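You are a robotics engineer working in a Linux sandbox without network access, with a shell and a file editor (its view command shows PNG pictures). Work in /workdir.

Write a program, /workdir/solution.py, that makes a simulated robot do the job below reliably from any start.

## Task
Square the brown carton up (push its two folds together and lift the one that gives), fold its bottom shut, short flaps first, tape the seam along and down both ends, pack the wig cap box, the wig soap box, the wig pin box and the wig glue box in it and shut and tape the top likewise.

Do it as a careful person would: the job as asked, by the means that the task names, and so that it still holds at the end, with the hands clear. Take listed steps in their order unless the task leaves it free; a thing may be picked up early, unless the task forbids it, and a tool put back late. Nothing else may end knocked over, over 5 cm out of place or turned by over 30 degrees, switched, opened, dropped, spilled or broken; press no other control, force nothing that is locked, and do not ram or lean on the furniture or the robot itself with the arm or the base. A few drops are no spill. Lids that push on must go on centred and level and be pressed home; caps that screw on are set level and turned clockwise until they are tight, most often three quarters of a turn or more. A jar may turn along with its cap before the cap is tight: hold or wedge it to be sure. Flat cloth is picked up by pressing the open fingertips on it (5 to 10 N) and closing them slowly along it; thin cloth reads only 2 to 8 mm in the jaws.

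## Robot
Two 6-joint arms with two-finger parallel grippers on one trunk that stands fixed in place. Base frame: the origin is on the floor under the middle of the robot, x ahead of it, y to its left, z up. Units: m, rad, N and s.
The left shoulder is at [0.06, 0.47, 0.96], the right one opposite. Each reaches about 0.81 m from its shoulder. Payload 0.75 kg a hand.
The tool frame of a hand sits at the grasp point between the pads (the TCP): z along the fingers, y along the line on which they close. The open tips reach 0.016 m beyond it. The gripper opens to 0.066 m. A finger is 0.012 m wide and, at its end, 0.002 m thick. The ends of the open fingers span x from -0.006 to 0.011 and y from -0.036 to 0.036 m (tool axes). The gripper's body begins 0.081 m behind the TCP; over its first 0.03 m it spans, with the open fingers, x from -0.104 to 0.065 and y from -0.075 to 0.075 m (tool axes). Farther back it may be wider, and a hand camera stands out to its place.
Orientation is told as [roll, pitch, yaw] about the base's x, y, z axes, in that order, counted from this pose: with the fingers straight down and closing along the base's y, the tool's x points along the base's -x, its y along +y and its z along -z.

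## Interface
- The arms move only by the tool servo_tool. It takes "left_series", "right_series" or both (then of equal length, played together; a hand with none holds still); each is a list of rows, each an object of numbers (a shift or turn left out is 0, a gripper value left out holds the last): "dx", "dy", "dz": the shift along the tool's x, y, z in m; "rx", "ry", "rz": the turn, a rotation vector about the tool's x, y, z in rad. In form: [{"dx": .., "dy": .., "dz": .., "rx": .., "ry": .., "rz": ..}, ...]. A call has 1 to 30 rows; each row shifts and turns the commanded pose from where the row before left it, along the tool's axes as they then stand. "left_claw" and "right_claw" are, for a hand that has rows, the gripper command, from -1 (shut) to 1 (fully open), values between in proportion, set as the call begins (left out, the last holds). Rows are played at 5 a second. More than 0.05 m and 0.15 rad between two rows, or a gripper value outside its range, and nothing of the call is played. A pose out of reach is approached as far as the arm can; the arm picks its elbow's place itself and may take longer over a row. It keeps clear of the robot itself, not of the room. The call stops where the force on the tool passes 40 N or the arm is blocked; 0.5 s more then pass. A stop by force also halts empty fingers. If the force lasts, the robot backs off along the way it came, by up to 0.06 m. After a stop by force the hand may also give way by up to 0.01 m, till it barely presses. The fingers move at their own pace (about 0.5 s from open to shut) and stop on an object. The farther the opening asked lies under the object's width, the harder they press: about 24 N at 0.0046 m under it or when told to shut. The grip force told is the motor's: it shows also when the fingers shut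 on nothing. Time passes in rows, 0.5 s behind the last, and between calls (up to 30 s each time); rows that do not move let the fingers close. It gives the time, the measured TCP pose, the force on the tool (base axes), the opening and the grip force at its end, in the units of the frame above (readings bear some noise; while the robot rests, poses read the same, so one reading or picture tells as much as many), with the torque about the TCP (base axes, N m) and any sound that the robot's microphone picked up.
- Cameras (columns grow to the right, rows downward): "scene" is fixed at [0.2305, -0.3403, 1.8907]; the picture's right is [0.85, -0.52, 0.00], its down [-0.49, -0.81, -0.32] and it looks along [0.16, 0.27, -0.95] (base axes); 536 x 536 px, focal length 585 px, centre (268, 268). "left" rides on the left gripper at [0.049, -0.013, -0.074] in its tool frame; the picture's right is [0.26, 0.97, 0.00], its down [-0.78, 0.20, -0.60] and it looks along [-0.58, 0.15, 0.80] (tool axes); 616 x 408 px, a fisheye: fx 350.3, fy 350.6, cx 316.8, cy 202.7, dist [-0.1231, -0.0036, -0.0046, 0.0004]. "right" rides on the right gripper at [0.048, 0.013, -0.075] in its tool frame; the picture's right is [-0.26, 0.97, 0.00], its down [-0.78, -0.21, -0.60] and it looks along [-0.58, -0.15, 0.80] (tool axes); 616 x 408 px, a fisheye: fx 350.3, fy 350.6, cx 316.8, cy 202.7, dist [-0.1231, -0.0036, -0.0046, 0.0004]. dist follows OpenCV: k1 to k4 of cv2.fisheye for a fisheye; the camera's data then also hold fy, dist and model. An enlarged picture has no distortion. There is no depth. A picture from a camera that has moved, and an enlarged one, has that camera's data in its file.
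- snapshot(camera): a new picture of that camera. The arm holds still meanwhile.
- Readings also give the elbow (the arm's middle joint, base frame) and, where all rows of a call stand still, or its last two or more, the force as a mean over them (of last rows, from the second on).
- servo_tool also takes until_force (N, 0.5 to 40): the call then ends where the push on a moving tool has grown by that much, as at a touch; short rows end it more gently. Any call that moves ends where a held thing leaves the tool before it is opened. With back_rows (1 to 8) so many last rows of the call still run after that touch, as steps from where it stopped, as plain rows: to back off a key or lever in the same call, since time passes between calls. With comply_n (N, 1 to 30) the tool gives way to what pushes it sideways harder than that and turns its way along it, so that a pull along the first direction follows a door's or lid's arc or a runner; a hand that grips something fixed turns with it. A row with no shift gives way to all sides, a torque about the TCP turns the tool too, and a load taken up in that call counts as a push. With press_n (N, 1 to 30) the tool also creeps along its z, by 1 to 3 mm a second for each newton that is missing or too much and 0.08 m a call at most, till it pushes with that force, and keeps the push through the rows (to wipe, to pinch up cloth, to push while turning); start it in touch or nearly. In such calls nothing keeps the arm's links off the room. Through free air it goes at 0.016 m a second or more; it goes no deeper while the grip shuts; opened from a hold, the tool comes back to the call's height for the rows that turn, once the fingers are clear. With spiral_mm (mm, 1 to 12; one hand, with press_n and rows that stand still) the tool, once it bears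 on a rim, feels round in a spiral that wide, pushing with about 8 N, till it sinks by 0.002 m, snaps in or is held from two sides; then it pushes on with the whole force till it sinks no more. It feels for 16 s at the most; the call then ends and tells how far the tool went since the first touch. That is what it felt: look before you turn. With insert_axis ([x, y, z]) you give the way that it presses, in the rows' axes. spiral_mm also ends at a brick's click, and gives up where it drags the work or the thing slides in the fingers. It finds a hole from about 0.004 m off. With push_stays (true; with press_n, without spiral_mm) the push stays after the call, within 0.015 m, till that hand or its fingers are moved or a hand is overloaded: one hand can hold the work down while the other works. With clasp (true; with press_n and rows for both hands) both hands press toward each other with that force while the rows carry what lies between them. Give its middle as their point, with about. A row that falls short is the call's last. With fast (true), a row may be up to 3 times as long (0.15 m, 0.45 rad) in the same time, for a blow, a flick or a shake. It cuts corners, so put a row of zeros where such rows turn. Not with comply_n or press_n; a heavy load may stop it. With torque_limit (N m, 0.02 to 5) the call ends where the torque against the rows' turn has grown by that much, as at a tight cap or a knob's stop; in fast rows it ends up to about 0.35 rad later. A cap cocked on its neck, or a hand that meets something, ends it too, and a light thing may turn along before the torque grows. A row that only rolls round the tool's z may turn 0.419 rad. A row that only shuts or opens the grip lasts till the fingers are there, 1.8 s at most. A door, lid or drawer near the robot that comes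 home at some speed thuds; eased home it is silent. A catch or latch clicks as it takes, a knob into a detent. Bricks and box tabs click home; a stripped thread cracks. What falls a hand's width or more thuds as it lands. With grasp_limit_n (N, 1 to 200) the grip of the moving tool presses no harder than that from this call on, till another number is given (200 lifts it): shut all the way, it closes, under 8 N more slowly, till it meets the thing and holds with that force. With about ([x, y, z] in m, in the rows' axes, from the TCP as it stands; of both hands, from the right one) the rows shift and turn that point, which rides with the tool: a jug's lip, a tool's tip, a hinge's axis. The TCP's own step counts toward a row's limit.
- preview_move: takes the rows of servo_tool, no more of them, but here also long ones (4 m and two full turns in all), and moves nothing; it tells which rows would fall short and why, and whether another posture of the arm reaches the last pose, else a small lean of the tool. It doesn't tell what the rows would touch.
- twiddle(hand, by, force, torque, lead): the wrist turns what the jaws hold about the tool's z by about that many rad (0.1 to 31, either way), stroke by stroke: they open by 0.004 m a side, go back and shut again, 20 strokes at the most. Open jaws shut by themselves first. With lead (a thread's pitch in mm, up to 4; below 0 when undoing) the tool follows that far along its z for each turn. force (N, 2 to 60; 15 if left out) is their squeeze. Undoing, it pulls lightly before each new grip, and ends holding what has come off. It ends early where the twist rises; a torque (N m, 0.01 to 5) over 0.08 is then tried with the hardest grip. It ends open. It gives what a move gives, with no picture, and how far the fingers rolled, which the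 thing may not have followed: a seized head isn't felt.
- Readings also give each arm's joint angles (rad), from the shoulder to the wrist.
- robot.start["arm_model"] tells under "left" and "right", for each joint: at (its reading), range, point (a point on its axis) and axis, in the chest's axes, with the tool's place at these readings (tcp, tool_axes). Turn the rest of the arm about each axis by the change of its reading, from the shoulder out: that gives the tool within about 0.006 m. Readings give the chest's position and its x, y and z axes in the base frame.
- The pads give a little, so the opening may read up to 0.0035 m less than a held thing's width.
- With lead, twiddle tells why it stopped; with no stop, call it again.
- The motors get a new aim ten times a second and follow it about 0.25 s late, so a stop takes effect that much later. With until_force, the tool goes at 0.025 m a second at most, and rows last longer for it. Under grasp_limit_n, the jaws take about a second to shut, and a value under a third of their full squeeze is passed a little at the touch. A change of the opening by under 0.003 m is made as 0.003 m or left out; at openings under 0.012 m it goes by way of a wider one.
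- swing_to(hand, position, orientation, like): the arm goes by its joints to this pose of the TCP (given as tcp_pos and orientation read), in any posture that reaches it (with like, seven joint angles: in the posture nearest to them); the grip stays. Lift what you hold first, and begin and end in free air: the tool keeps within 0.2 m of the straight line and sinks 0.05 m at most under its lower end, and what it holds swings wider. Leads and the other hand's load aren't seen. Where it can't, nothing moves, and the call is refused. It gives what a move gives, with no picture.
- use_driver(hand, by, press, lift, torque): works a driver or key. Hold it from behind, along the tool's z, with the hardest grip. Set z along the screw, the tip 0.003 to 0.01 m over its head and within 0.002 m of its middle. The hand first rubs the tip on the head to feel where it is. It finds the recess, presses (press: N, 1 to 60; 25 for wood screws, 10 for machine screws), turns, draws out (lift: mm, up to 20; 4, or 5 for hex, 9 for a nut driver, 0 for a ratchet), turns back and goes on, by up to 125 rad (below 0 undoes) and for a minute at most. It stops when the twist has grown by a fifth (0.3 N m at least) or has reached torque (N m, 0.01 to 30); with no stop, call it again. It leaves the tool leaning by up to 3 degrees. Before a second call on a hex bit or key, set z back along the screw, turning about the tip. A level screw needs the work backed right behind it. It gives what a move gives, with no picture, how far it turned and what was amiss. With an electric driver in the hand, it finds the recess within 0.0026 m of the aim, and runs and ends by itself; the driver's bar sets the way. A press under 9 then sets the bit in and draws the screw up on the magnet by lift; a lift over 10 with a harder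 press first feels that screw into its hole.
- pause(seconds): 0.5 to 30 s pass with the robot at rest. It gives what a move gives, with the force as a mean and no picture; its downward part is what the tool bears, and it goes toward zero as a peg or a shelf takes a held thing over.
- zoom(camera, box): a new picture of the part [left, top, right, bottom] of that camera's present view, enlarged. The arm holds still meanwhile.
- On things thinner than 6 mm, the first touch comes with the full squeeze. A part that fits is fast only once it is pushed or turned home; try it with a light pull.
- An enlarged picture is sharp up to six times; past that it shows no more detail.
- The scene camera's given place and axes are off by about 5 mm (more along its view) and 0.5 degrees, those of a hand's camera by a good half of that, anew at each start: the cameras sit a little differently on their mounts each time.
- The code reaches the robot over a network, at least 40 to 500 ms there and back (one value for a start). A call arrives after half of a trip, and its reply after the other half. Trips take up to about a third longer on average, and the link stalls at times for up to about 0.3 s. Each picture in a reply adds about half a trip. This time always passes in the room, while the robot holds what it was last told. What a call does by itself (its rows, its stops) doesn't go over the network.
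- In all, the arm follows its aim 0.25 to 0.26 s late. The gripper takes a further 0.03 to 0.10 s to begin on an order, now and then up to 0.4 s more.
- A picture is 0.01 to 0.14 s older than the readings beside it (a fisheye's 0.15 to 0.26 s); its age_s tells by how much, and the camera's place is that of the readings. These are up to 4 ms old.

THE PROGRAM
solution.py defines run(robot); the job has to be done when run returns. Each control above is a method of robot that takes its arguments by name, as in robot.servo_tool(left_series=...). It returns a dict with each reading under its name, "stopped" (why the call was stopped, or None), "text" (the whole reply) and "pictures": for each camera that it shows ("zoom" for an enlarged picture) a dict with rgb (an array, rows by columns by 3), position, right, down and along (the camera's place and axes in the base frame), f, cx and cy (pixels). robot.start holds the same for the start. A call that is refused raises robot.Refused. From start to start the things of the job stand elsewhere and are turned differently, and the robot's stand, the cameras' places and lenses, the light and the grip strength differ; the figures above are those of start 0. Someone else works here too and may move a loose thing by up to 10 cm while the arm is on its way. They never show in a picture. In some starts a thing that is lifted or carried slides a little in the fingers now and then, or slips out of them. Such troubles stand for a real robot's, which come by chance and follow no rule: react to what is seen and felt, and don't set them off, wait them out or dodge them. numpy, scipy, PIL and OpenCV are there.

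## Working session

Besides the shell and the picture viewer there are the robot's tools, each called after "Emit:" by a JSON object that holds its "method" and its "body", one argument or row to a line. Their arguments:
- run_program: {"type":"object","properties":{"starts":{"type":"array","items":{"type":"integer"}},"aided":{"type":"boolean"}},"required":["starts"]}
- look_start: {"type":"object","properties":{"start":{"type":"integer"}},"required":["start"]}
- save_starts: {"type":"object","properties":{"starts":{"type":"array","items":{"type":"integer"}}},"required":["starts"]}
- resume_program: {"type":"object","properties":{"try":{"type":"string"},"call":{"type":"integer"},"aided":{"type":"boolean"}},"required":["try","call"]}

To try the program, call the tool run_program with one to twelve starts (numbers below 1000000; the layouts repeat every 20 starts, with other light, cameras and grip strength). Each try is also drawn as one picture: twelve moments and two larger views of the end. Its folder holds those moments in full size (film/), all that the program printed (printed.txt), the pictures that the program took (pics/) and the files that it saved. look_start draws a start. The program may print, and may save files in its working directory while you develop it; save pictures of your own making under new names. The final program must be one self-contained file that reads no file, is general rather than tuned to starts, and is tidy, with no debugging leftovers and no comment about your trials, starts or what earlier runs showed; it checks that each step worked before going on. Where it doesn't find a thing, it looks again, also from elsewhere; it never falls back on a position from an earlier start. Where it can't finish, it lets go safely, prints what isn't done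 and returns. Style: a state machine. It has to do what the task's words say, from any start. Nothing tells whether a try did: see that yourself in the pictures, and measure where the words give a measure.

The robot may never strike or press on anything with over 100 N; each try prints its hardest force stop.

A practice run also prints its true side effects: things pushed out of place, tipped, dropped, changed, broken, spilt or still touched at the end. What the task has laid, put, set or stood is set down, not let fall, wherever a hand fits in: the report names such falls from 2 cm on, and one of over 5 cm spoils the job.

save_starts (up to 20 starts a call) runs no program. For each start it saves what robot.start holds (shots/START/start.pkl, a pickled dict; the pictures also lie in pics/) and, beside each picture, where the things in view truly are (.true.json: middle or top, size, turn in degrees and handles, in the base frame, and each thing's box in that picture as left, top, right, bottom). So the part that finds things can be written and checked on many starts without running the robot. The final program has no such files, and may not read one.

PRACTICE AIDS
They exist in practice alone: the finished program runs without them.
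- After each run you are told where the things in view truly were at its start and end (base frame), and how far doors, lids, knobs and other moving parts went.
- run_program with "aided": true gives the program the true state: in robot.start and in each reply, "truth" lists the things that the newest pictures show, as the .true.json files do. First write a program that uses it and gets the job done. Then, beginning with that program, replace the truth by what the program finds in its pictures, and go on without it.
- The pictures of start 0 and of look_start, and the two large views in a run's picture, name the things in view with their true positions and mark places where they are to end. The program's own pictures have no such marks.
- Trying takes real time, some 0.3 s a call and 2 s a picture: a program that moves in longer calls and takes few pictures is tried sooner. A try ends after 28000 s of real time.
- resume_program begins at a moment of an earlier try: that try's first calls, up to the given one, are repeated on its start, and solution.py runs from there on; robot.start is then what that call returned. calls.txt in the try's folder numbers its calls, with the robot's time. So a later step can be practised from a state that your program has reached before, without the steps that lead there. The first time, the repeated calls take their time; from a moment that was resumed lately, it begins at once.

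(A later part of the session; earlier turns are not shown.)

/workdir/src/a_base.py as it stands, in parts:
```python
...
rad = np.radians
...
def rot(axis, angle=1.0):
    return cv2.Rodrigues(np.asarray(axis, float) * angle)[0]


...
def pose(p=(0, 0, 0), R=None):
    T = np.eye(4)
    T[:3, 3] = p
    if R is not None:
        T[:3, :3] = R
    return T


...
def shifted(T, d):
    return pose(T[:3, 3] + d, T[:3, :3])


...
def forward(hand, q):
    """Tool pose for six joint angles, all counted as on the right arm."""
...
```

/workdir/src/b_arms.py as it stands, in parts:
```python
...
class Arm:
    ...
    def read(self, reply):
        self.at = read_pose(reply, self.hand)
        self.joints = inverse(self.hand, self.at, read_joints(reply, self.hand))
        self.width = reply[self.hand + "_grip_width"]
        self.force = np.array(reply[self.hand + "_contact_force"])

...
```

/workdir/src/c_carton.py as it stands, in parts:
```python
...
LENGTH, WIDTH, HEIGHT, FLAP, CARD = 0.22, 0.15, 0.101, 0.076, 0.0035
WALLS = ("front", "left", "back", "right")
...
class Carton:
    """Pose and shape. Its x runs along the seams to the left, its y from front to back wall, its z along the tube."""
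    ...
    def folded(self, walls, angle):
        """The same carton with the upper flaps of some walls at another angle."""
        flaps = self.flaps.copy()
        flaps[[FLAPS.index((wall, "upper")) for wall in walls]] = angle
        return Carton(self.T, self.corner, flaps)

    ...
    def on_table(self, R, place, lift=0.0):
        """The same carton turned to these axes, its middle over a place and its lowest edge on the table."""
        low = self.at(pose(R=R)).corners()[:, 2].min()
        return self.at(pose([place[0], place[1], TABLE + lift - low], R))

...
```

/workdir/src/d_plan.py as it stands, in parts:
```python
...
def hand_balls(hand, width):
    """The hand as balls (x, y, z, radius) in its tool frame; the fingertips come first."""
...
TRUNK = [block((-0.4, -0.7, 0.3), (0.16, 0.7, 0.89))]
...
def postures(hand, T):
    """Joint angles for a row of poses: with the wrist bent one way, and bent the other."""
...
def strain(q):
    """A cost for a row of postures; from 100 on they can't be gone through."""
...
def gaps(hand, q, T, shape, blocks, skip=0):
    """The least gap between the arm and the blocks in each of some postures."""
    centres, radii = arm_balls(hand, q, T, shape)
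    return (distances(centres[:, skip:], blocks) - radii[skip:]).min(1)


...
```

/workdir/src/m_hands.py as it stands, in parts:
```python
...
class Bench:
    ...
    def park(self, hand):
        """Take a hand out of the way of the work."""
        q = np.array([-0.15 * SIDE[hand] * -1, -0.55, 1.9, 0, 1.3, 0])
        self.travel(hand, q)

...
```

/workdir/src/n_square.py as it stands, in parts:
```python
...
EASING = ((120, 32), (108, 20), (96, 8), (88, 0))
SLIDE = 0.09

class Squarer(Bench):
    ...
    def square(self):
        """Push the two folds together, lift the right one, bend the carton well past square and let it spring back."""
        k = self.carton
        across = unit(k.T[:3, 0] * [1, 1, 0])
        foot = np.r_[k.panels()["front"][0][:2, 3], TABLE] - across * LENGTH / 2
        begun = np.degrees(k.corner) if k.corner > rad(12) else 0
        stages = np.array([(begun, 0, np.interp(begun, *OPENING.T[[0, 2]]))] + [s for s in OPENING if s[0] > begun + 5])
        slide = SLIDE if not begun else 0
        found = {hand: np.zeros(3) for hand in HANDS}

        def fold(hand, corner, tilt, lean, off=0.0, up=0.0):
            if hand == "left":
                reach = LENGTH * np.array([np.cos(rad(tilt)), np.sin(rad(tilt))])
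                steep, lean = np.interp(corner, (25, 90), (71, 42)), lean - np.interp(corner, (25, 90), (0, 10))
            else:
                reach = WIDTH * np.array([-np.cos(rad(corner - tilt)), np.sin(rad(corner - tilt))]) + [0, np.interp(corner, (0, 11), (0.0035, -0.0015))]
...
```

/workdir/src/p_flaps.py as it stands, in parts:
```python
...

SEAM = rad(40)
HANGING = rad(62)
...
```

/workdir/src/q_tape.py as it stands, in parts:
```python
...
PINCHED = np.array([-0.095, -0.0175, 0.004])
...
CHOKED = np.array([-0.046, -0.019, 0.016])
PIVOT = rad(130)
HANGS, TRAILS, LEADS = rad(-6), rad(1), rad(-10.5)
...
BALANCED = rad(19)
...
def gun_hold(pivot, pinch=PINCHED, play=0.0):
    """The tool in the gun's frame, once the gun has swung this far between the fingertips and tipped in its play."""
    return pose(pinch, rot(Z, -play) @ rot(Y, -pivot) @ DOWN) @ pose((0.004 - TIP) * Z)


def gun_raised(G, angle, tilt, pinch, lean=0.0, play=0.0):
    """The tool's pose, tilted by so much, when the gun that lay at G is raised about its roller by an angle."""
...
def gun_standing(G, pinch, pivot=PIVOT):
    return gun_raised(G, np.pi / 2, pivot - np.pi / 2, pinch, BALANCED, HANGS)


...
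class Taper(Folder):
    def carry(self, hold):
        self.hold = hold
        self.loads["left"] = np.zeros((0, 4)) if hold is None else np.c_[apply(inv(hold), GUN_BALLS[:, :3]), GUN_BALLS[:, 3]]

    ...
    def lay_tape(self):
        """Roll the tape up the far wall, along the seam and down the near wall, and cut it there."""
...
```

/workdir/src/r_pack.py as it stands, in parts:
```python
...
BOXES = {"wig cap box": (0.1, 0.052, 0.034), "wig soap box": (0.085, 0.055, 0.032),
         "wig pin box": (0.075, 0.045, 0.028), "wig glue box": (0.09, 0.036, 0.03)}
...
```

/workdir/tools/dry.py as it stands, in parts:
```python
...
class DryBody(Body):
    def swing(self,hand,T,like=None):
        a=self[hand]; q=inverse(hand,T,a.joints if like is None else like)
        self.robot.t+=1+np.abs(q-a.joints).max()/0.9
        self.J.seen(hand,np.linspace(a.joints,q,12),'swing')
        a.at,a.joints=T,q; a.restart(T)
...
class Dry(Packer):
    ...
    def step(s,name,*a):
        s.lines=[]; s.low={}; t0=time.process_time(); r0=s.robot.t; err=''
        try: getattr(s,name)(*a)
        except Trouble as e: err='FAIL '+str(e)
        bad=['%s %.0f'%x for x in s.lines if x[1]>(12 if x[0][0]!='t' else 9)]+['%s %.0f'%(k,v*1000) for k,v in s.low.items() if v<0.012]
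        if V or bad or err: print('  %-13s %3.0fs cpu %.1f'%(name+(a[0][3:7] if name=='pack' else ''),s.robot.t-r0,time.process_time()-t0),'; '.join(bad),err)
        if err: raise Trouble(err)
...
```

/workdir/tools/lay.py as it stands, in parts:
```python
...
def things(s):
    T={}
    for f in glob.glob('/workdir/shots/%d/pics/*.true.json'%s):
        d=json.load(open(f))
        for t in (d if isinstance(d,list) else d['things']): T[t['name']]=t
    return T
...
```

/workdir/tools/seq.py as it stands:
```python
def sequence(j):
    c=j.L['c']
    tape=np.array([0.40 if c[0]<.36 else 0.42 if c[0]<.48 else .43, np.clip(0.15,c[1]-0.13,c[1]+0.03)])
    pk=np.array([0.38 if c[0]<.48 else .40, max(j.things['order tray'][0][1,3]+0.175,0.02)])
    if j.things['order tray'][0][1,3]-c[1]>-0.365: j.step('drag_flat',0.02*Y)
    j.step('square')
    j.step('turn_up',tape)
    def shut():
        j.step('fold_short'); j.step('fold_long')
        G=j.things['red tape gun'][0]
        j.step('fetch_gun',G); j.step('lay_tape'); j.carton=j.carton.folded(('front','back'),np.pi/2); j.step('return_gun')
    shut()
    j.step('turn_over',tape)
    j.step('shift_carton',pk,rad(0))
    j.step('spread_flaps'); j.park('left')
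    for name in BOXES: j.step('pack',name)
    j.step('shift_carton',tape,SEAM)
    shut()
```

View /tmp/m.png

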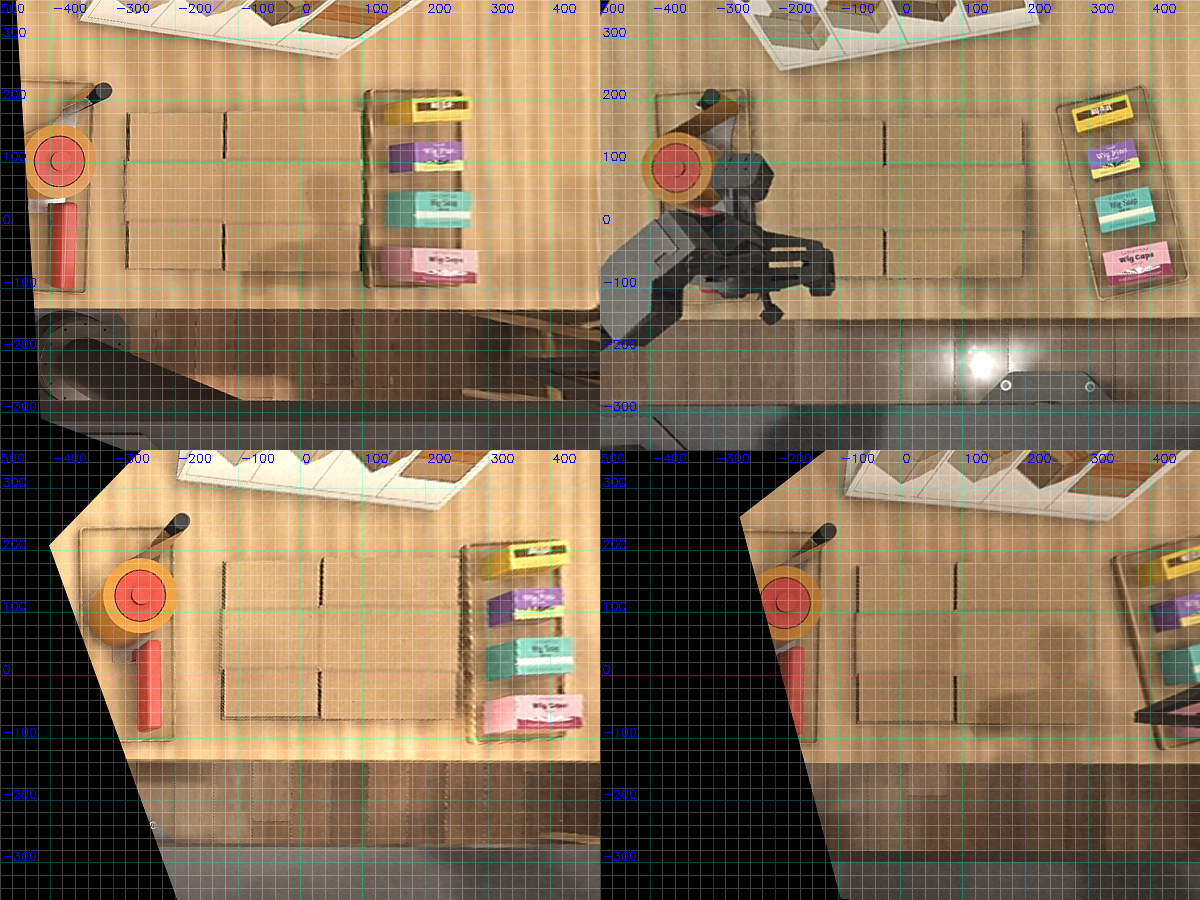

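```bash
cd /workdir && cat > /tmp/scan3.py <<'E'
import sys; mode=sys.argv[1]; sys.argv=sys.argv[:1]
exec(open('/workdir/tools/dry.py').read().split("if __name__")[0])
Dry.travel=lambda s,h,q,width=None: (s.body.swing(h,forward(h,q),q), setattr(s.body[h],'width',s.body[h].width if width is None else width))
Dry.seen=lambda *a: None
for az in (25,30,35,40,45):
  for y in (.12,.09):
    for x in (.38,.41):
        j=Dry(9); j.things={}
        k=Carton(pose(),flaps=[0]*8 if mode=='legs' else [np.pi/2]*4+[0]*4).on_table(rot(Z,rad(az)),[x,y]); j.carton=k
        j.carton=k.folded(WALLS,rad(90)); j.carry(gun_hold(PIVOT,CHOKED,HANGS)); j.lines=[]
        j.body.swing('left',gun_standing(pose([.41,.42,.773]),CHOKED),np.array([0,.5,1.5,0,1.,0]))
        Q=[]; j.gcheck=lambda t:Q.append(j.body['left'].q)
        try: j.lay_tape(); e=''
        except Trouble as e_: e=str(e_)
        Q=np.array(Q) if Q else np.zeros((1,6))
        print(mode,az,y,x,j.lines,'min',Q.min(0).round(2),'max',Q.max(0).round(2),e)
E
python3 /tmp/scan3.py legs; python3 /tmp/scan3.py up
```

```text
legs 25 0.12 0.38 [('R', 0.6), ('L', 1.3)] min [-1.82 -0.1   1.02 -0.46  0.91 -0.72] max [-0.39  0.31  1.83  1.32  1.41  0.92] 
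legs 25 0.12 0.41 [('R', 0.6), ('L', 106.9)] min [0. 0. 0. 0. 0. 0.] max [0. 0. 0. 0. 0. 0.] the left hand can't get at its work
legs 25 0.09 0.38 [('R', 0.2), ('L', 2.0)] min [-1.8  -0.01  0.93 -0.42  0.91 -0.68] max [-0.45  0.38  1.71  1.31  1.41  0.84] 
legs 25 0.09 0.41 [('R', 0.3), ('L', 109.3)] min [0. 0. 0. 0. 0. 0.] max [0. 0. 0. 0. 0. 0.] the left hand can't get at its work
legs 30 0.12 0.38 [('R', 0.5), ('L', 0.8)] min [-1.78 -0.06  1.12 -0.42  0.87 -0.69] max [-0.39  0.39  1.72  1.28  1.48  0.84] 
legs 30 0.12 0.41 [('R', 0.5), ('L', 1.8)] min [-1.72 -0.01  0.94 -0.42  0.91 -0.68] max [-0.37  0.37  1.71  1.31  1.41  0.84] 
legs 30 0.09 0.38 [('R', 0.2), ('L', 1.0)] min [-1.77  0.03  1.04 -0.37  0.86 -0.64] max [-0.45  0.49  1.59  1.27  1.49  0.76] 
legs 30 0.09 0.41 [('R', 0.2), ('L', 2.8)] min [-1.71  0.07  0.85 -0.38  0.91 -0.62] max [-0.43  0.47  1.58  1.29  1.43  0.77] 
legs 35 0.12 0.38 [('R', 0.3), ('L', 0.7)] min [-1.75 -0.04  1.21 -0.37  0.82 -0.65] max [-0.39  0.51  1.61  1.25  1.55  0.75] 
legs 35 0.12 0.41 [('R', 0.5), ('L', 0.9)] min [-1.69  0.02  1.06 -0.37  0.86 -0.64] max [-0.37  0.49  1.6   1.27  1.49  0.76] 
legs 35 0.09 0.38 [('R', 0.2), ('L', 0.6)] min [-1.74  0.04  1.01 -0.31  0.82 -0.59] max [-0.46  0.62  1.52  1.24  1.57  0.66] 
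legs 35 0.09 0.41 [('R', 0.2), ('L', 1.3)] min [-1.68  0.1   0.98 -0.32  0.86 -0.58] max [-0.43  0.61  1.46  1.26  1.51  0.68] 
legs 40 0.12 0.38 [('R', 0.3), ('L', 0.6)] min [-1.71 -0.02  0.99 -0.3   0.79 -0.62] max [-0.4   0.63  1.64  1.22  1.63  0.64] 
legs 40 0.12 0.41 [('R', 0.3), ('L', 0.6)] min [-1.65  0.04  1.01 -0.32  0.82 -0.59] max [-0.37  0.62  1.53  1.24  1.57  0.66] 
legs 40 0.09 0.38 [('R', 0.3), ('L', 0.7)] min [-1.7   0.06  0.69 -0.25  0.79 -0.56] max [-0.47  0.79  1.57  1.22  1.67  0.55] 
legs 40 0.09 0.41 [('R', 0.3), ('L', 0.7)] min [-1.65  0.12  0.73 -0.26  0.83 -0.53] max [-0.43  0.77  1.46  1.23  1.61  0.57] 
legs 45 0.12 0.38 [('R', 0.3), ('L', 0.7)] min [-1.67 -0.02  0.67 -0.23  0.77 -0.61] max [-0.41  0.8   1.68  1.22  1.73  0.52] 
legs 45 0.12 0.41 [('R', 0.3), ('L', 0.7)] min [-1.62  0.06  0.7  -0.25  0.79 -0.57] max [-0.38  0.78  1.57  1.22  1.67  0.55] 
legs 45 0.09 0.38 [('R', 0.3), ('L', 3.6)] min [-1.19  0.04  1.31 -0.17  0.78 -0.41] max [-0.48  0.16  1.61  0.47  1.11  0.42] the left arm can't go through [ 0.2  -0.1   1.09] [-1.64  1.01  0.2   1.2   1.78 -0.08]
legs 45 0.09 0.41 [('R', 0.3), ('L', 3.3)] min [-1.12  0.12  1.17 -0.19  0.8  -0.33] max [-0.45  0.2   1.5   0.43  1.1   0.46] the left arm can't go through [ 0.23 -0.1   1.09] [-1.59  0.96  0.3   1.18  1.72 -0.11]
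up 25 0.12 0.38 [('R', 0.3), ('L', 1.3)] min [-1.82 -0.1   1.31 -0.55  0.66 -0.95] max [-0.39  0.39  1.98  1.39  1.34  1.06] 
up 25 0.12 0.41 [('R', 0.5), ('L', 110.4)] min [0. 0. 0. 0. 0. 0.] max [0. 0. 0. 0. 0. 0.] the left hand can't get at its work
up 25 0.09 0.38 [('R', 0.3), ('L', 1.3)] min [-1.8  -0.01  1.24 -0.5   0.68 -0.89] max [-0.45  0.47  1.85  1.38  1.34  0.97] 
up 25 0.09 0.41 [('R', 0.3), ('L', 104.4)] min [0. 0. 0. 0. 0. 0.] max [0. 0. 0. 0. 0. 0.] the left hand can't get at its work
up 30 0.12 0.38 [('R', 0.3), ('L', 1.3)] min [-1.78 -0.06  1.4  -0.51  0.65 -0.9 ] max [-0.39  0.49  1.87  1.34  1.41  0.98] 
up 30 0.12 0.41 [('R', 0.3), ('L', 1.3)] min [-1.72 -0.02  1.26 -0.5   0.67 -0.89] max [-0.37  0.47  1.86  1.38  1.35  0.98] 
up 30 0.09 0.38 [('R', 0.3), ('L', 1.3)] min [-1.77  0.03  1.34 -0.46  0.64 -0.83] max [-0.45  0.58  1.74  1.32  1.42  0.88] 
up 30 0.09 0.41 [('R', 0.3), ('L', 1.3)] min [-1.71  0.07  1.19 -0.45  0.69 -0.83] max [-0.43  0.56  1.73  1.36  1.36  0.89] 
up 35 0.12 0.38 [('R', 0.3), ('L', 1.2)] min [-1.75 -0.03  1.36 -0.46  0.6  -0.85] max [-0.39  0.59  1.78  1.29  1.48  0.88] 
up 35 0.12 0.41 [('R', 0.3), ('L', 1.3)] min [-1.69  0.02  1.35 -0.46  0.64 -0.84] max [-0.37  0.57  1.75  1.32  1.42  0.89] 
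up 35 0.09 0.38 [('R', 0.3), ('L', 1.2)] min [-1.74  0.05  1.17 -0.4   0.59 -0.79] max [-0.46  0.69  1.71  1.27  1.5   0.78] 
up 35 0.09 0.41 [('R', 0.3), ('L', 1.2)] min [-1.68  0.11  1.2  -0.4   0.64 -0.77] max [-0.43  0.67  1.62  1.3   1.44  0.79] 
up 40 0.12 0.38 [('R', 0.3), ('L', 1.2)] min [-1.71 -0.01  1.15 -0.39  0.56 -0.82] max [-0.4   0.7   1.82  1.25  1.55  0.76] 
up 40 0.12 0.41 [('R', 0.3), ('L', 1.2)] min [-1.65  0.05  1.18 -0.4   0.59 -0.79] max [-0.37  0.69  1.72  1.27  1.5   0.78] 
up 40 0.09 0.38 [('R', 0.3), ('L', 1.3)] min [-1.7   0.07  0.92 -0.32  0.56 -0.76] max [-0.47  0.82  1.76  1.24  1.59  0.65] 
up 40 0.09 0.41 [('R', 0.3), ('L', 1.3)] min [-1.65  0.13  0.95 -0.33  0.6  -0.73] max [-0.43  0.81  1.65  1.26  1.53  0.67] 
up 45 0.12 0.38 [('R', 0.3), ('L', 1.3)] min [-1.67 -0.01  0.9  -0.31  0.53 -0.81] max [-0.41  0.83  1.87  1.21  1.64  0.62] 
up 45 0.12 0.41 [('R', 0.3), ('L', 0.8)] min [-1.62  0.07  0.92 -0.32  0.56 -0.77] max [-0.38  0.82  1.76  1.24  1.59  0.65] 
up 45 0.09 0.38 [('R', 0.5), ('L', 2.9)] min [-1.67  0.06  0.52 -0.22  0.54 -0.75] max [-0.48  1.01  1.8   1.21  1.7   0.49] 
up 45 0.09 0.41 [('R', 0.5), ('L', 2.3)] min [-1.62  0.13  0.56 -0.25  0.57 -0.71] max [-0.45  0.99  1.69  1.22  1.65  0.53] 
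```

```bash
cd /workdir && python3 - <<'E'
p='/workdir/src/n_square.py'; s=open(p).read()
s=s.replace("slide = SLIDE if not begun else 0","slide = 0 if begun else np.clip(foot[1] + LENGTH / 2 - SQUARED_Y, 0, 0.14)")
s=s.replace("SLIDE = 0.09","SQUARED_Y = 0.065")
open(p,'w').write(s)
p='/workdir/src/p_flaps.py'; s=open(p).read()
s=s.replace("SEAM = rad(40)","SEAM = rad(35)")
open(p,'w').write(s)
E
cat > tools/seq.py <<'E'
def sequence(j):
    c=j.L['c']; edge=j.things['order tray'][0][1,3]+0.075
    tape=np.array([0.39, max(min(0.105,c[1]+0.03),edge+0.135)])
    pk=np.array([0.38 if c[0]<.48 else .39, max(edge+0.10,0.03)])
    d=np.array([np.clip(c[0],0.39,0.43)-c[0], max(0,edge+0.03-(c[1]-0.26)),0])
    if np.abs(d).max()>0.012: j.step('drag_flat',d)
    j.step('square')
    j.step('turn_up',tape)
    def shut():
        j.step('fold_short'); j.step('fold_long')
        G=j.things['red tape gun'][0]
        j.step('fetch_gun',G); j.step('lay_tape'); j.carton=j.carton.folded(('front','back'),np.pi/2); j.step('return_gun')
    shut()
    j.step('turn_over',tape+[0.01,0])
    j.step('shift_carton',pk,rad(0))
    j.step('spread_flaps'); j.park('left')
    for name in BOXES: j.step('pack',name)
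    j.step('shift_carton',tape,SEAM)
    shut()
E
(python3 tools/dry.py 0 1 2 3 4 5 6 7 8 9 > /tmp/d1.txt 2>&1 & python3 tools/dry.py 10 11 12 13 14 15 16 17 18 19 > /tmp/d2.txt 2>&1; wait); cat /tmp/d1.txt /tmp/d2.txt | cut -c1-170
```

```text
layout 0 [0.5   0.165]
  square         56s cpu 0.5 l:red tape gun 0 
  shift_carton    0s cpu 0.0 L 136 FAIL the left hand can't get at its work
  total 280 s, cpu 4
layout 1 [0.35  0.165]
  square         56s cpu 0.4 L 13; l:red tape gun -15 
  turn_up        23s cpu 0.7 r:trunk 8 
  return_gun     21s cpu 0.2 l:trunk -58 
  shift_carton    0s cpu 0.0 L 111 FAIL the left hand can't get at its work
  total 279 s, cpu 4
layout 2 [0.5   0.065]
  square         58s cpu 0.5 L 22; l:red tape gun -24 
  return_gun      0s cpu 0.0 L 150 FAIL the left hand can't get at its work
  total 229 s, cpu 3
layout 3 [0.5   0.265]
  square         57s cpu 0.5 l:red tape gun -1; r:wig cap box 0; r:wig soap box 4 
  turn_up         4s cpu 0.4 R 160 FAIL the right hand can't get at its work
  total 75 s, cpu 1
layout 4 [0.45  0.215]
  square         57s cpu 0.5 r:wig soap box 9 
  shift_carton    0s cpu 0.0 L 111 FAIL the left hand can't get at its work
  total 278 s, cpu 4
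layout 5 [0.45  0.165]
  square         56s cpu 0.6 l:red tape gun -0; r:wig soap box 9 
  shift_carton    0s cpu 0.0 L 111 FAIL the left hand can't get at its work
  total 279 s, cpu 4
layout 6 [0.35  0.265]
  square         57s cpu 0.5 l:red tape gun -5 
  turn_up        23s cpu 0.6 R 13; r:trunk 8; r:elbow 12 
  return_gun     20s cpu 0.2 l:trunk -50 
  shift_carton   19s cpu 1.3 R 26; l:trunk 3; r:trunk -14 
  spread_flaps   20s cpu 0.5 tr 18; r:trunk -6 
  pack cap       10s cpu 0.2 R 29; tr 16; R 163; r:trunk -18 FAIL the right hand can't get at its work
  total 332 s, cpu 6
layout 7 [0.45  0.165]
  square         56s cpu 0.5 l:red tape gun -0; r:wig soap box 9 
  shift_carton    0s cpu 0.0 L 111 FAIL the left hand can't get at its work
  total 278 s, cpu 4
layout 8 [0.45  0.215]
  square         58s cpu 0.5 r:wig soap box 9 
  shift_carton    0s cpu 0.0 L 111 FAIL the left hand can't get at its work
  total 278 s, cpu 4
layout 9 [0.4   0.165]
  square         55s cpu 0.4 l:red tape gun 4; r:wig soap box 9 
  return_gun     21s cpu 0.2 l:trunk -13 
  shift_carton    0s cpu 0.0 L 111 FAIL the left hand can't get at its work
  total 268 s, cpu 4
layout 10 [0.35  0.165]
  square         56s cpu 0.4 l:red tape gun 7; r:wig soap box 10 
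  turn_up        22s cpu 0.6 r:trunk 8 
  return_gun     21s cpu 0.2 l:trunk -58 
  shift_carton    0s cpu 0.0 L 111 FAIL the left hand can't get at its work
  total 277 s, cpu 4
layout 11 [0.5   0.215]
  square         58s cpu 0.5 l:red tape gun 1; r:wig cap box 7 
  shift_carton    0s cpu 0.0 L 136 FAIL the left hand can't get at its work
  total 281 s, cpu 4
layout 12 [0.4   0.165]
  square         58s cpu 0.5 l:red tape gun -1; r:wig soap box 8 
  return_gun     21s cpu 0.2 l:trunk 6 
  shift_carton    0s cpu 0.0 L 111 FAIL the left hand can't get at its work
  total 271 s, cpu 4
layout 13 [0.35  0.165]
  square         56s cpu 0.4 L 13; l:red tape gun -15; r:wig soap box 10 
  turn_up        23s cpu 0.7 r:trunk 8 
  return_gun     21s cpu 0.2 l:trunk -58 
  shift_carton    0s cpu 0.0 L 111 FAIL the left hand can't get at its work
  total 279 s, cpu 4
layout 14 [0.5   0.115]
  square         56s cpu 0.5 r:wig cap box 6; r:wig soap box 5 
  shift_carton    0s cpu 0.0 L 136 FAIL the left hand can't get at its work
  total 282 s, cpu 4
layout 15 [0.5   0.115]
  square         56s cpu 0.5 l:red tape gun -2; r:wig cap box 8 
  shift_carton    0s cpu 0.0 L 136 FAIL the left hand can't get at its work
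  total 283 s, cpu 4
layout 16 [0.4   0.215]
  square         57s cpu 0.3 r:wig soap box 9 
  return_gun     20s cpu 0.2 l:trunk -8 
  shift_carton    0s cpu 0.0 L 111 FAIL the left hand can't get at its work
  total 267 s, cpu 4
layout 17 [0.35  0.165]
  square         56s cpu 0.4 L 15; l:red tape gun -15 
  turn_up        23s cpu 0.7 r:trunk 8 
  return_gun     21s cpu 0.2 l:trunk -56 
  turn_over      33s cpu 0.7 l:red tape gun 12 
  shift_carton    0s cpu 0.0 L 111 FAIL the left hand can't get at its work
  total 280 s, cpu 4
layout 18 [0.5   0.115]
  square         56s cpu 0.5 l:red tape gun 5; r:wig cap box 6; r:wig soap box 11 
  shift_carton    0s cpu 0.0 L 136 FAIL the left hand can't get at its work
  total 283 s, cpu 4
layout 19 [0.35  0.165]
  turn_up        23s cpu 0.6 r:trunk 8 
  return_gun     21s cpu 0.2 l:trunk -60 
  shift_carton    0s cpu 0.0 L 111 FAIL the left hand can't get at its work
  total 278 s, cpu 4
```

```bash
cd /workdir
cat > /tmp/b.py <<'E'
import sys; sys.argv=sys.argv[:1]
exec(open('/workdir/tools/dry.py').read().split("if __name__")[0])
for gx,gy,yaw in ((.356,.4,-4),(.401,.418,-4),(.505,.308,-1),(.506,.5,-4),(.362,.507,-2),(.359,.444,-11)):
    G=pose([gx,gy,.773],rot(Z,rad(yaw)))
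    standing = gun_standing(G, CHOKED)
    sliding = [gun_standing(G, PINCHED + 0.006 * Z, pivot) for pivot in (PIVOT, rad(110))]
    sinking = [gun_raised(G, rad(angle), rad(tilt), PINCHED + 0.006 * Z * angle / 90, BALANCED, HANGS)
               for angle, tilt in ((77, 33), (64, 46), (52, 38), (40, 28), (27, 18), (13, 8), (0, 0))]
    path = np.array([shifted(standing, 0.05 * Z), standing] + sliding + sinking)
    print(gx,gy)
    for q in postures('left',path):
        print('  ',strain(q).round(1),(gaps('left',q,path,hand_balls('left',.03),TRUNK)*1000).round(),q[:,2].round(2),q[:,4].round(2))
    print((path[:,:3,3]).round(2).tolist()); print(path[:,:3,2].round(2).tolist())
E
python3 /tmp/b.py | cut -c1-260
```

```text
0.356 0.4
   0.3 [231. 208. 223. 254. 197. 134. 107.  83.  55.  21.  31.] [2.03 2.12 2.02 1.71 2.11 2.48 2.57 2.65 2.69 2.69 2.6 ] [0.87 0.77 0.9  1.24 0.98 0.81 0.83 0.84 0.76 0.61 0.48]
   123.0 [231. 208. 223. 254. 197. 134. 107.  83.  55.  21.  31.] [2.03 2.12 2.02 1.71 2.11 2.48 2.57 2.65 2.69 2.69 2.6 ] [-0.87 -0.77 -0.9  -1.24 -0.98 -0.81 -0.83 -0.84 -0.76 -0.61 -0.48]
[[0.46, 0.35, 1.0], [0.46, 0.35, 0.95], [0.45, 0.33, 1.0], [0.46, 0.33, 1.0], [0.4, 0.36, 1.01], [0.35, 0.38, 0.99], [0.3, 0.4, 0.97], [0.26, 0.41, 0.94], [0.25, 0.41, 0.9], [0.25, 0.4, 0.84], [0.26, 0.39, 0.79]]
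[[0.66, 0.28, -0.69], [0.66, 0.28, -0.69], [0.66, 0.28, -0.69], [0.37, 0.37, -0.85], [0.55, 0.26, -0.79], [0.72, 0.16, -0.67], [0.62, 0.1, -0.78], [0.47, 0.05, -0.88], [0.31, 0.01, -0.95], [0.14, -0.01, -0.99], [0.0, 0.0, -1.0]]
0.401 0.418
   0.1 [270. 251. 262. 291. 232. 166. 132. 102.  77.  61.  76.] [1.91 2.   1.92 1.58 2.01 2.41 2.5  2.57 2.59 2.56 2.47] [0.8  0.71 0.83 1.22 0.91 0.65 0.66 0.7  0.67 0.6  0.53]
   609.3 [270. 251. 262. 291. 232. 166. 132. 102.  77.  61.  76.] [1.91 2.   1.92 1.58 2.01 2.41 2.5  2.57 2.59 2.56 2.47] [-0.8  -0.71 -0.83 -1.22 -0.91 -0.65 -0.66 -0.7  -0.67 -0.6  -0.53]
[[0.51, 0.36, 1.0], [0.51, 0.36, 0.95], [0.5, 0.35, 1.0], [0.5, 0.35, 1.0], [0.45, 0.38, 1.01], [0.39, 0.4, 0.99], [0.35, 0.42, 0.97], [0.31, 0.43, 0.94], [0.3, 0.43, 0.9], [0.3, 0.42, 0.84], [0.31, 0.41, 0.79]]
[[0.66, 0.28, -0.69], [0.66, 0.28, -0.69], [0.66, 0.28, -0.69], [0.37, 0.37, -0.85], [0.55, 0.26, -0.79], [0.72, 0.16, -0.67], [0.62, 0.1, -0.78], [0.47, 0.05, -0.88], [0.31, 0.01, -0.95], [0.14, -0.01, -0.99], [0.0, 0.0, -1.0]]
0.505 0.308
   149.8 [270. 263. 267. 192. 292. 256. 215. 180. 165. 163. 181.] [1.18 1.28 1.17 0.2  1.36 1.88 2.02 2.11 2.11 2.05 1.93] [1.07 0.98 1.09 1.79 1.14 0.81 0.77 0.75 0.74 0.74 0.77]
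   153.5 [270. 263. 267. 192. 292. 256. 215. 180. 165. 163. 181.] [1.18 1.28 1.17 0.2  1.36 1.88 2.02 2.11 2.11 2.05 1.93] [-1.07 -0.98 -1.09 -1.79 -1.14 -0.81 -0.77 -0.75 -0.74 -0.74 -0.77]
[[0.61, 0.26, 1.0], [0.61, 0.26, 0.95], [0.61, 0.25, 1.0], [0.61, 0.25, 1.0], [0.55, 0.27, 1.01], [0.5, 0.29, 0.99], [0.45, 0.3, 0.97], [0.41, 0.31, 0.94], [0.4, 0.31, 0.9], [0.4, 0.3, 0.84], [0.41, 0.29, 0.79]]
[[0.65, 0.31, -0.69], [0.65, 0.31, -0.69], [0.65, 0.31, -0.69], [0.35, 0.39, -0.85], [0.54, 0.29, -0.79], [0.71, 0.19, -0.67], [0.61, 0.13, -0.78], [0.47, 0.07, -0.88], [0.31, 0.02, -0.95], [0.14, 0.0, -0.99], [0.0, 0.0, -1.0]]
0.506 0.5
   0.8 [302. 287. 301. 287. 308. 255. 215. 181. 165. 163. 181.] [1.6  1.69 1.63 1.2  1.73 2.16 2.24 2.28 2.26 2.21 2.1 ] [0.67 0.56 0.68 1.21 0.78 0.35 0.43 0.57 0.64 0.67 0.69]
   611.4 [302. 287. 301. 287. 308. 255. 215. 181. 165. 163. 181.] [1.6  1.69 1.63 1.2  1.73 2.16 2.24 2.28 2.26 2.21 2.1 ] [-0.67 -0.56 -0.68 -1.21 -0.78 -0.35 -0.43 -0.57 -0.64 -0.67 -0.69]
[[0.61, 0.45, 1.0], [0.61, 0.45, 0.95], [0.6, 0.43, 1.0], [0.61, 0.43, 1.0], [0.55, 0.46, 1.01], [0.5, 0.48, 0.99], [0.45, 0.5, 0.97], [0.41, 0.51, 0.94], [0.4, 0.51, 0.9], [0.4, 0.5, 0.84], [0.41, 0.49, 0.79]]
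[[0.66, 0.28, -0.69], [0.66, 0.28, -0.69], [0.66, 0.28, -0.69], [0.37, 0.37, -0.85], [0.55, 0.26, -0.79], [0.72, 0.16, -0.67], [0.62, 0.1, -0.78], [0.47, 0.05, -0.88], [0.31, 0.01, -0.95], [0.14, -0.01, -0.99], [0.0, 0.0, -1.0]]
0.362 0.507
   0.4 [238. 216. 231. 261. 203. 139. 110.  85.  57.  26.  38.] [2.15 2.24 2.16 1.85 2.22 2.57 2.63 2.67 2.69 2.7  2.63] [0.65 0.55 0.68 1.09 0.79 0.48 0.59 0.74 0.73 0.6  0.47]
   609.0 [238. 216. 231. 261. 203. 139. 110.  85.  57.  26.  38.] [2.15 2.24 2.16 1.85 2.22 2.57 2.63 2.67 2.69 2.7  2.63] [-0.65 -0.55 -0.68 -1.09 -0.79 -0.48 -0.59 -0.74 -0.73 -0.6  -0.47]
[[0.47, 0.46, 1.0], [0.47, 0.46, 0.95], [0.46, 0.44, 1.0], [0.47, 0.44, 1.0], [0.41, 0.47, 1.01], [0.35, 0.49, 0.99], [0.31, 0.5, 0.97], [0.27, 0.52, 0.94], [0.26, 0.51, 0.9], [0.26, 0.5, 0.84], [0.27, 0.49, 0.79]]
[[0.65, 0.3, -0.69], [0.65, 0.3, -0.69], [0.65, 0.3, -0.69], [0.36, 0.38, -0.85], [0.54, 0.28, -0.79], [0.72, 0.18, -0.67], [0.61, 0.12, -0.78], [0.47, 0.06, -0.88], [0.31, 0.02, -0.95], [0.14, -0.0, -0.99], [0.0, 0.0, -1.0]]
0.359 0.444
   0.5 [226. 203. 217. 246. 194. 134. 108.  84.  56.  24.  33.] [2.14 2.24 2.15 1.84 2.22 2.57 2.63 2.68 2.71 2.71 2.65] [0.69 0.59 0.72 1.11 0.83 0.54 0.63 0.75 0.74 0.6  0.46]
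   585.7 [226. 203. 217. 246. 194. 134. 108.  84.  56.  24.  33.] [2.14 2.24 2.15 1.84 2.22 2.57 2.63 2.68 2.71 2.71 2.65] [-0.69 -0.59 -0.72 -1.11 -0.83 -0.54 -0.63 -0.75 -0.74 -0.6  -0.46]
[[0.46, 0.38, 1.0], [0.46, 0.38, 0.95], [0.45, 0.37, 1.0], [0.45, 0.36, 1.0], [0.4, 0.4, 1.01], [0.35, 0.43, 0.99], [0.3, 0.45, 0.97], [0.27, 0.47, 0.94], [0.26, 0.47, 0.9], [0.25, 0.46, 0.84], [0.26, 0.44, 0.79]]
[[0.69, 0.2, -0.69], [0.69, 0.2, -0.69], [0.69, 0.2, -0.69], [0.41, 0.32, -0.85], [0.58, 0.19, -0.79], [0.74, 0.07, -0.67], [0.63, 0.03, -0.78], [0.47, -0.01, -0.88], [0.31, -0.03, -0.95], [0.14, -0.02, -0.99], [0.0, 0.0, -1.0]]
```

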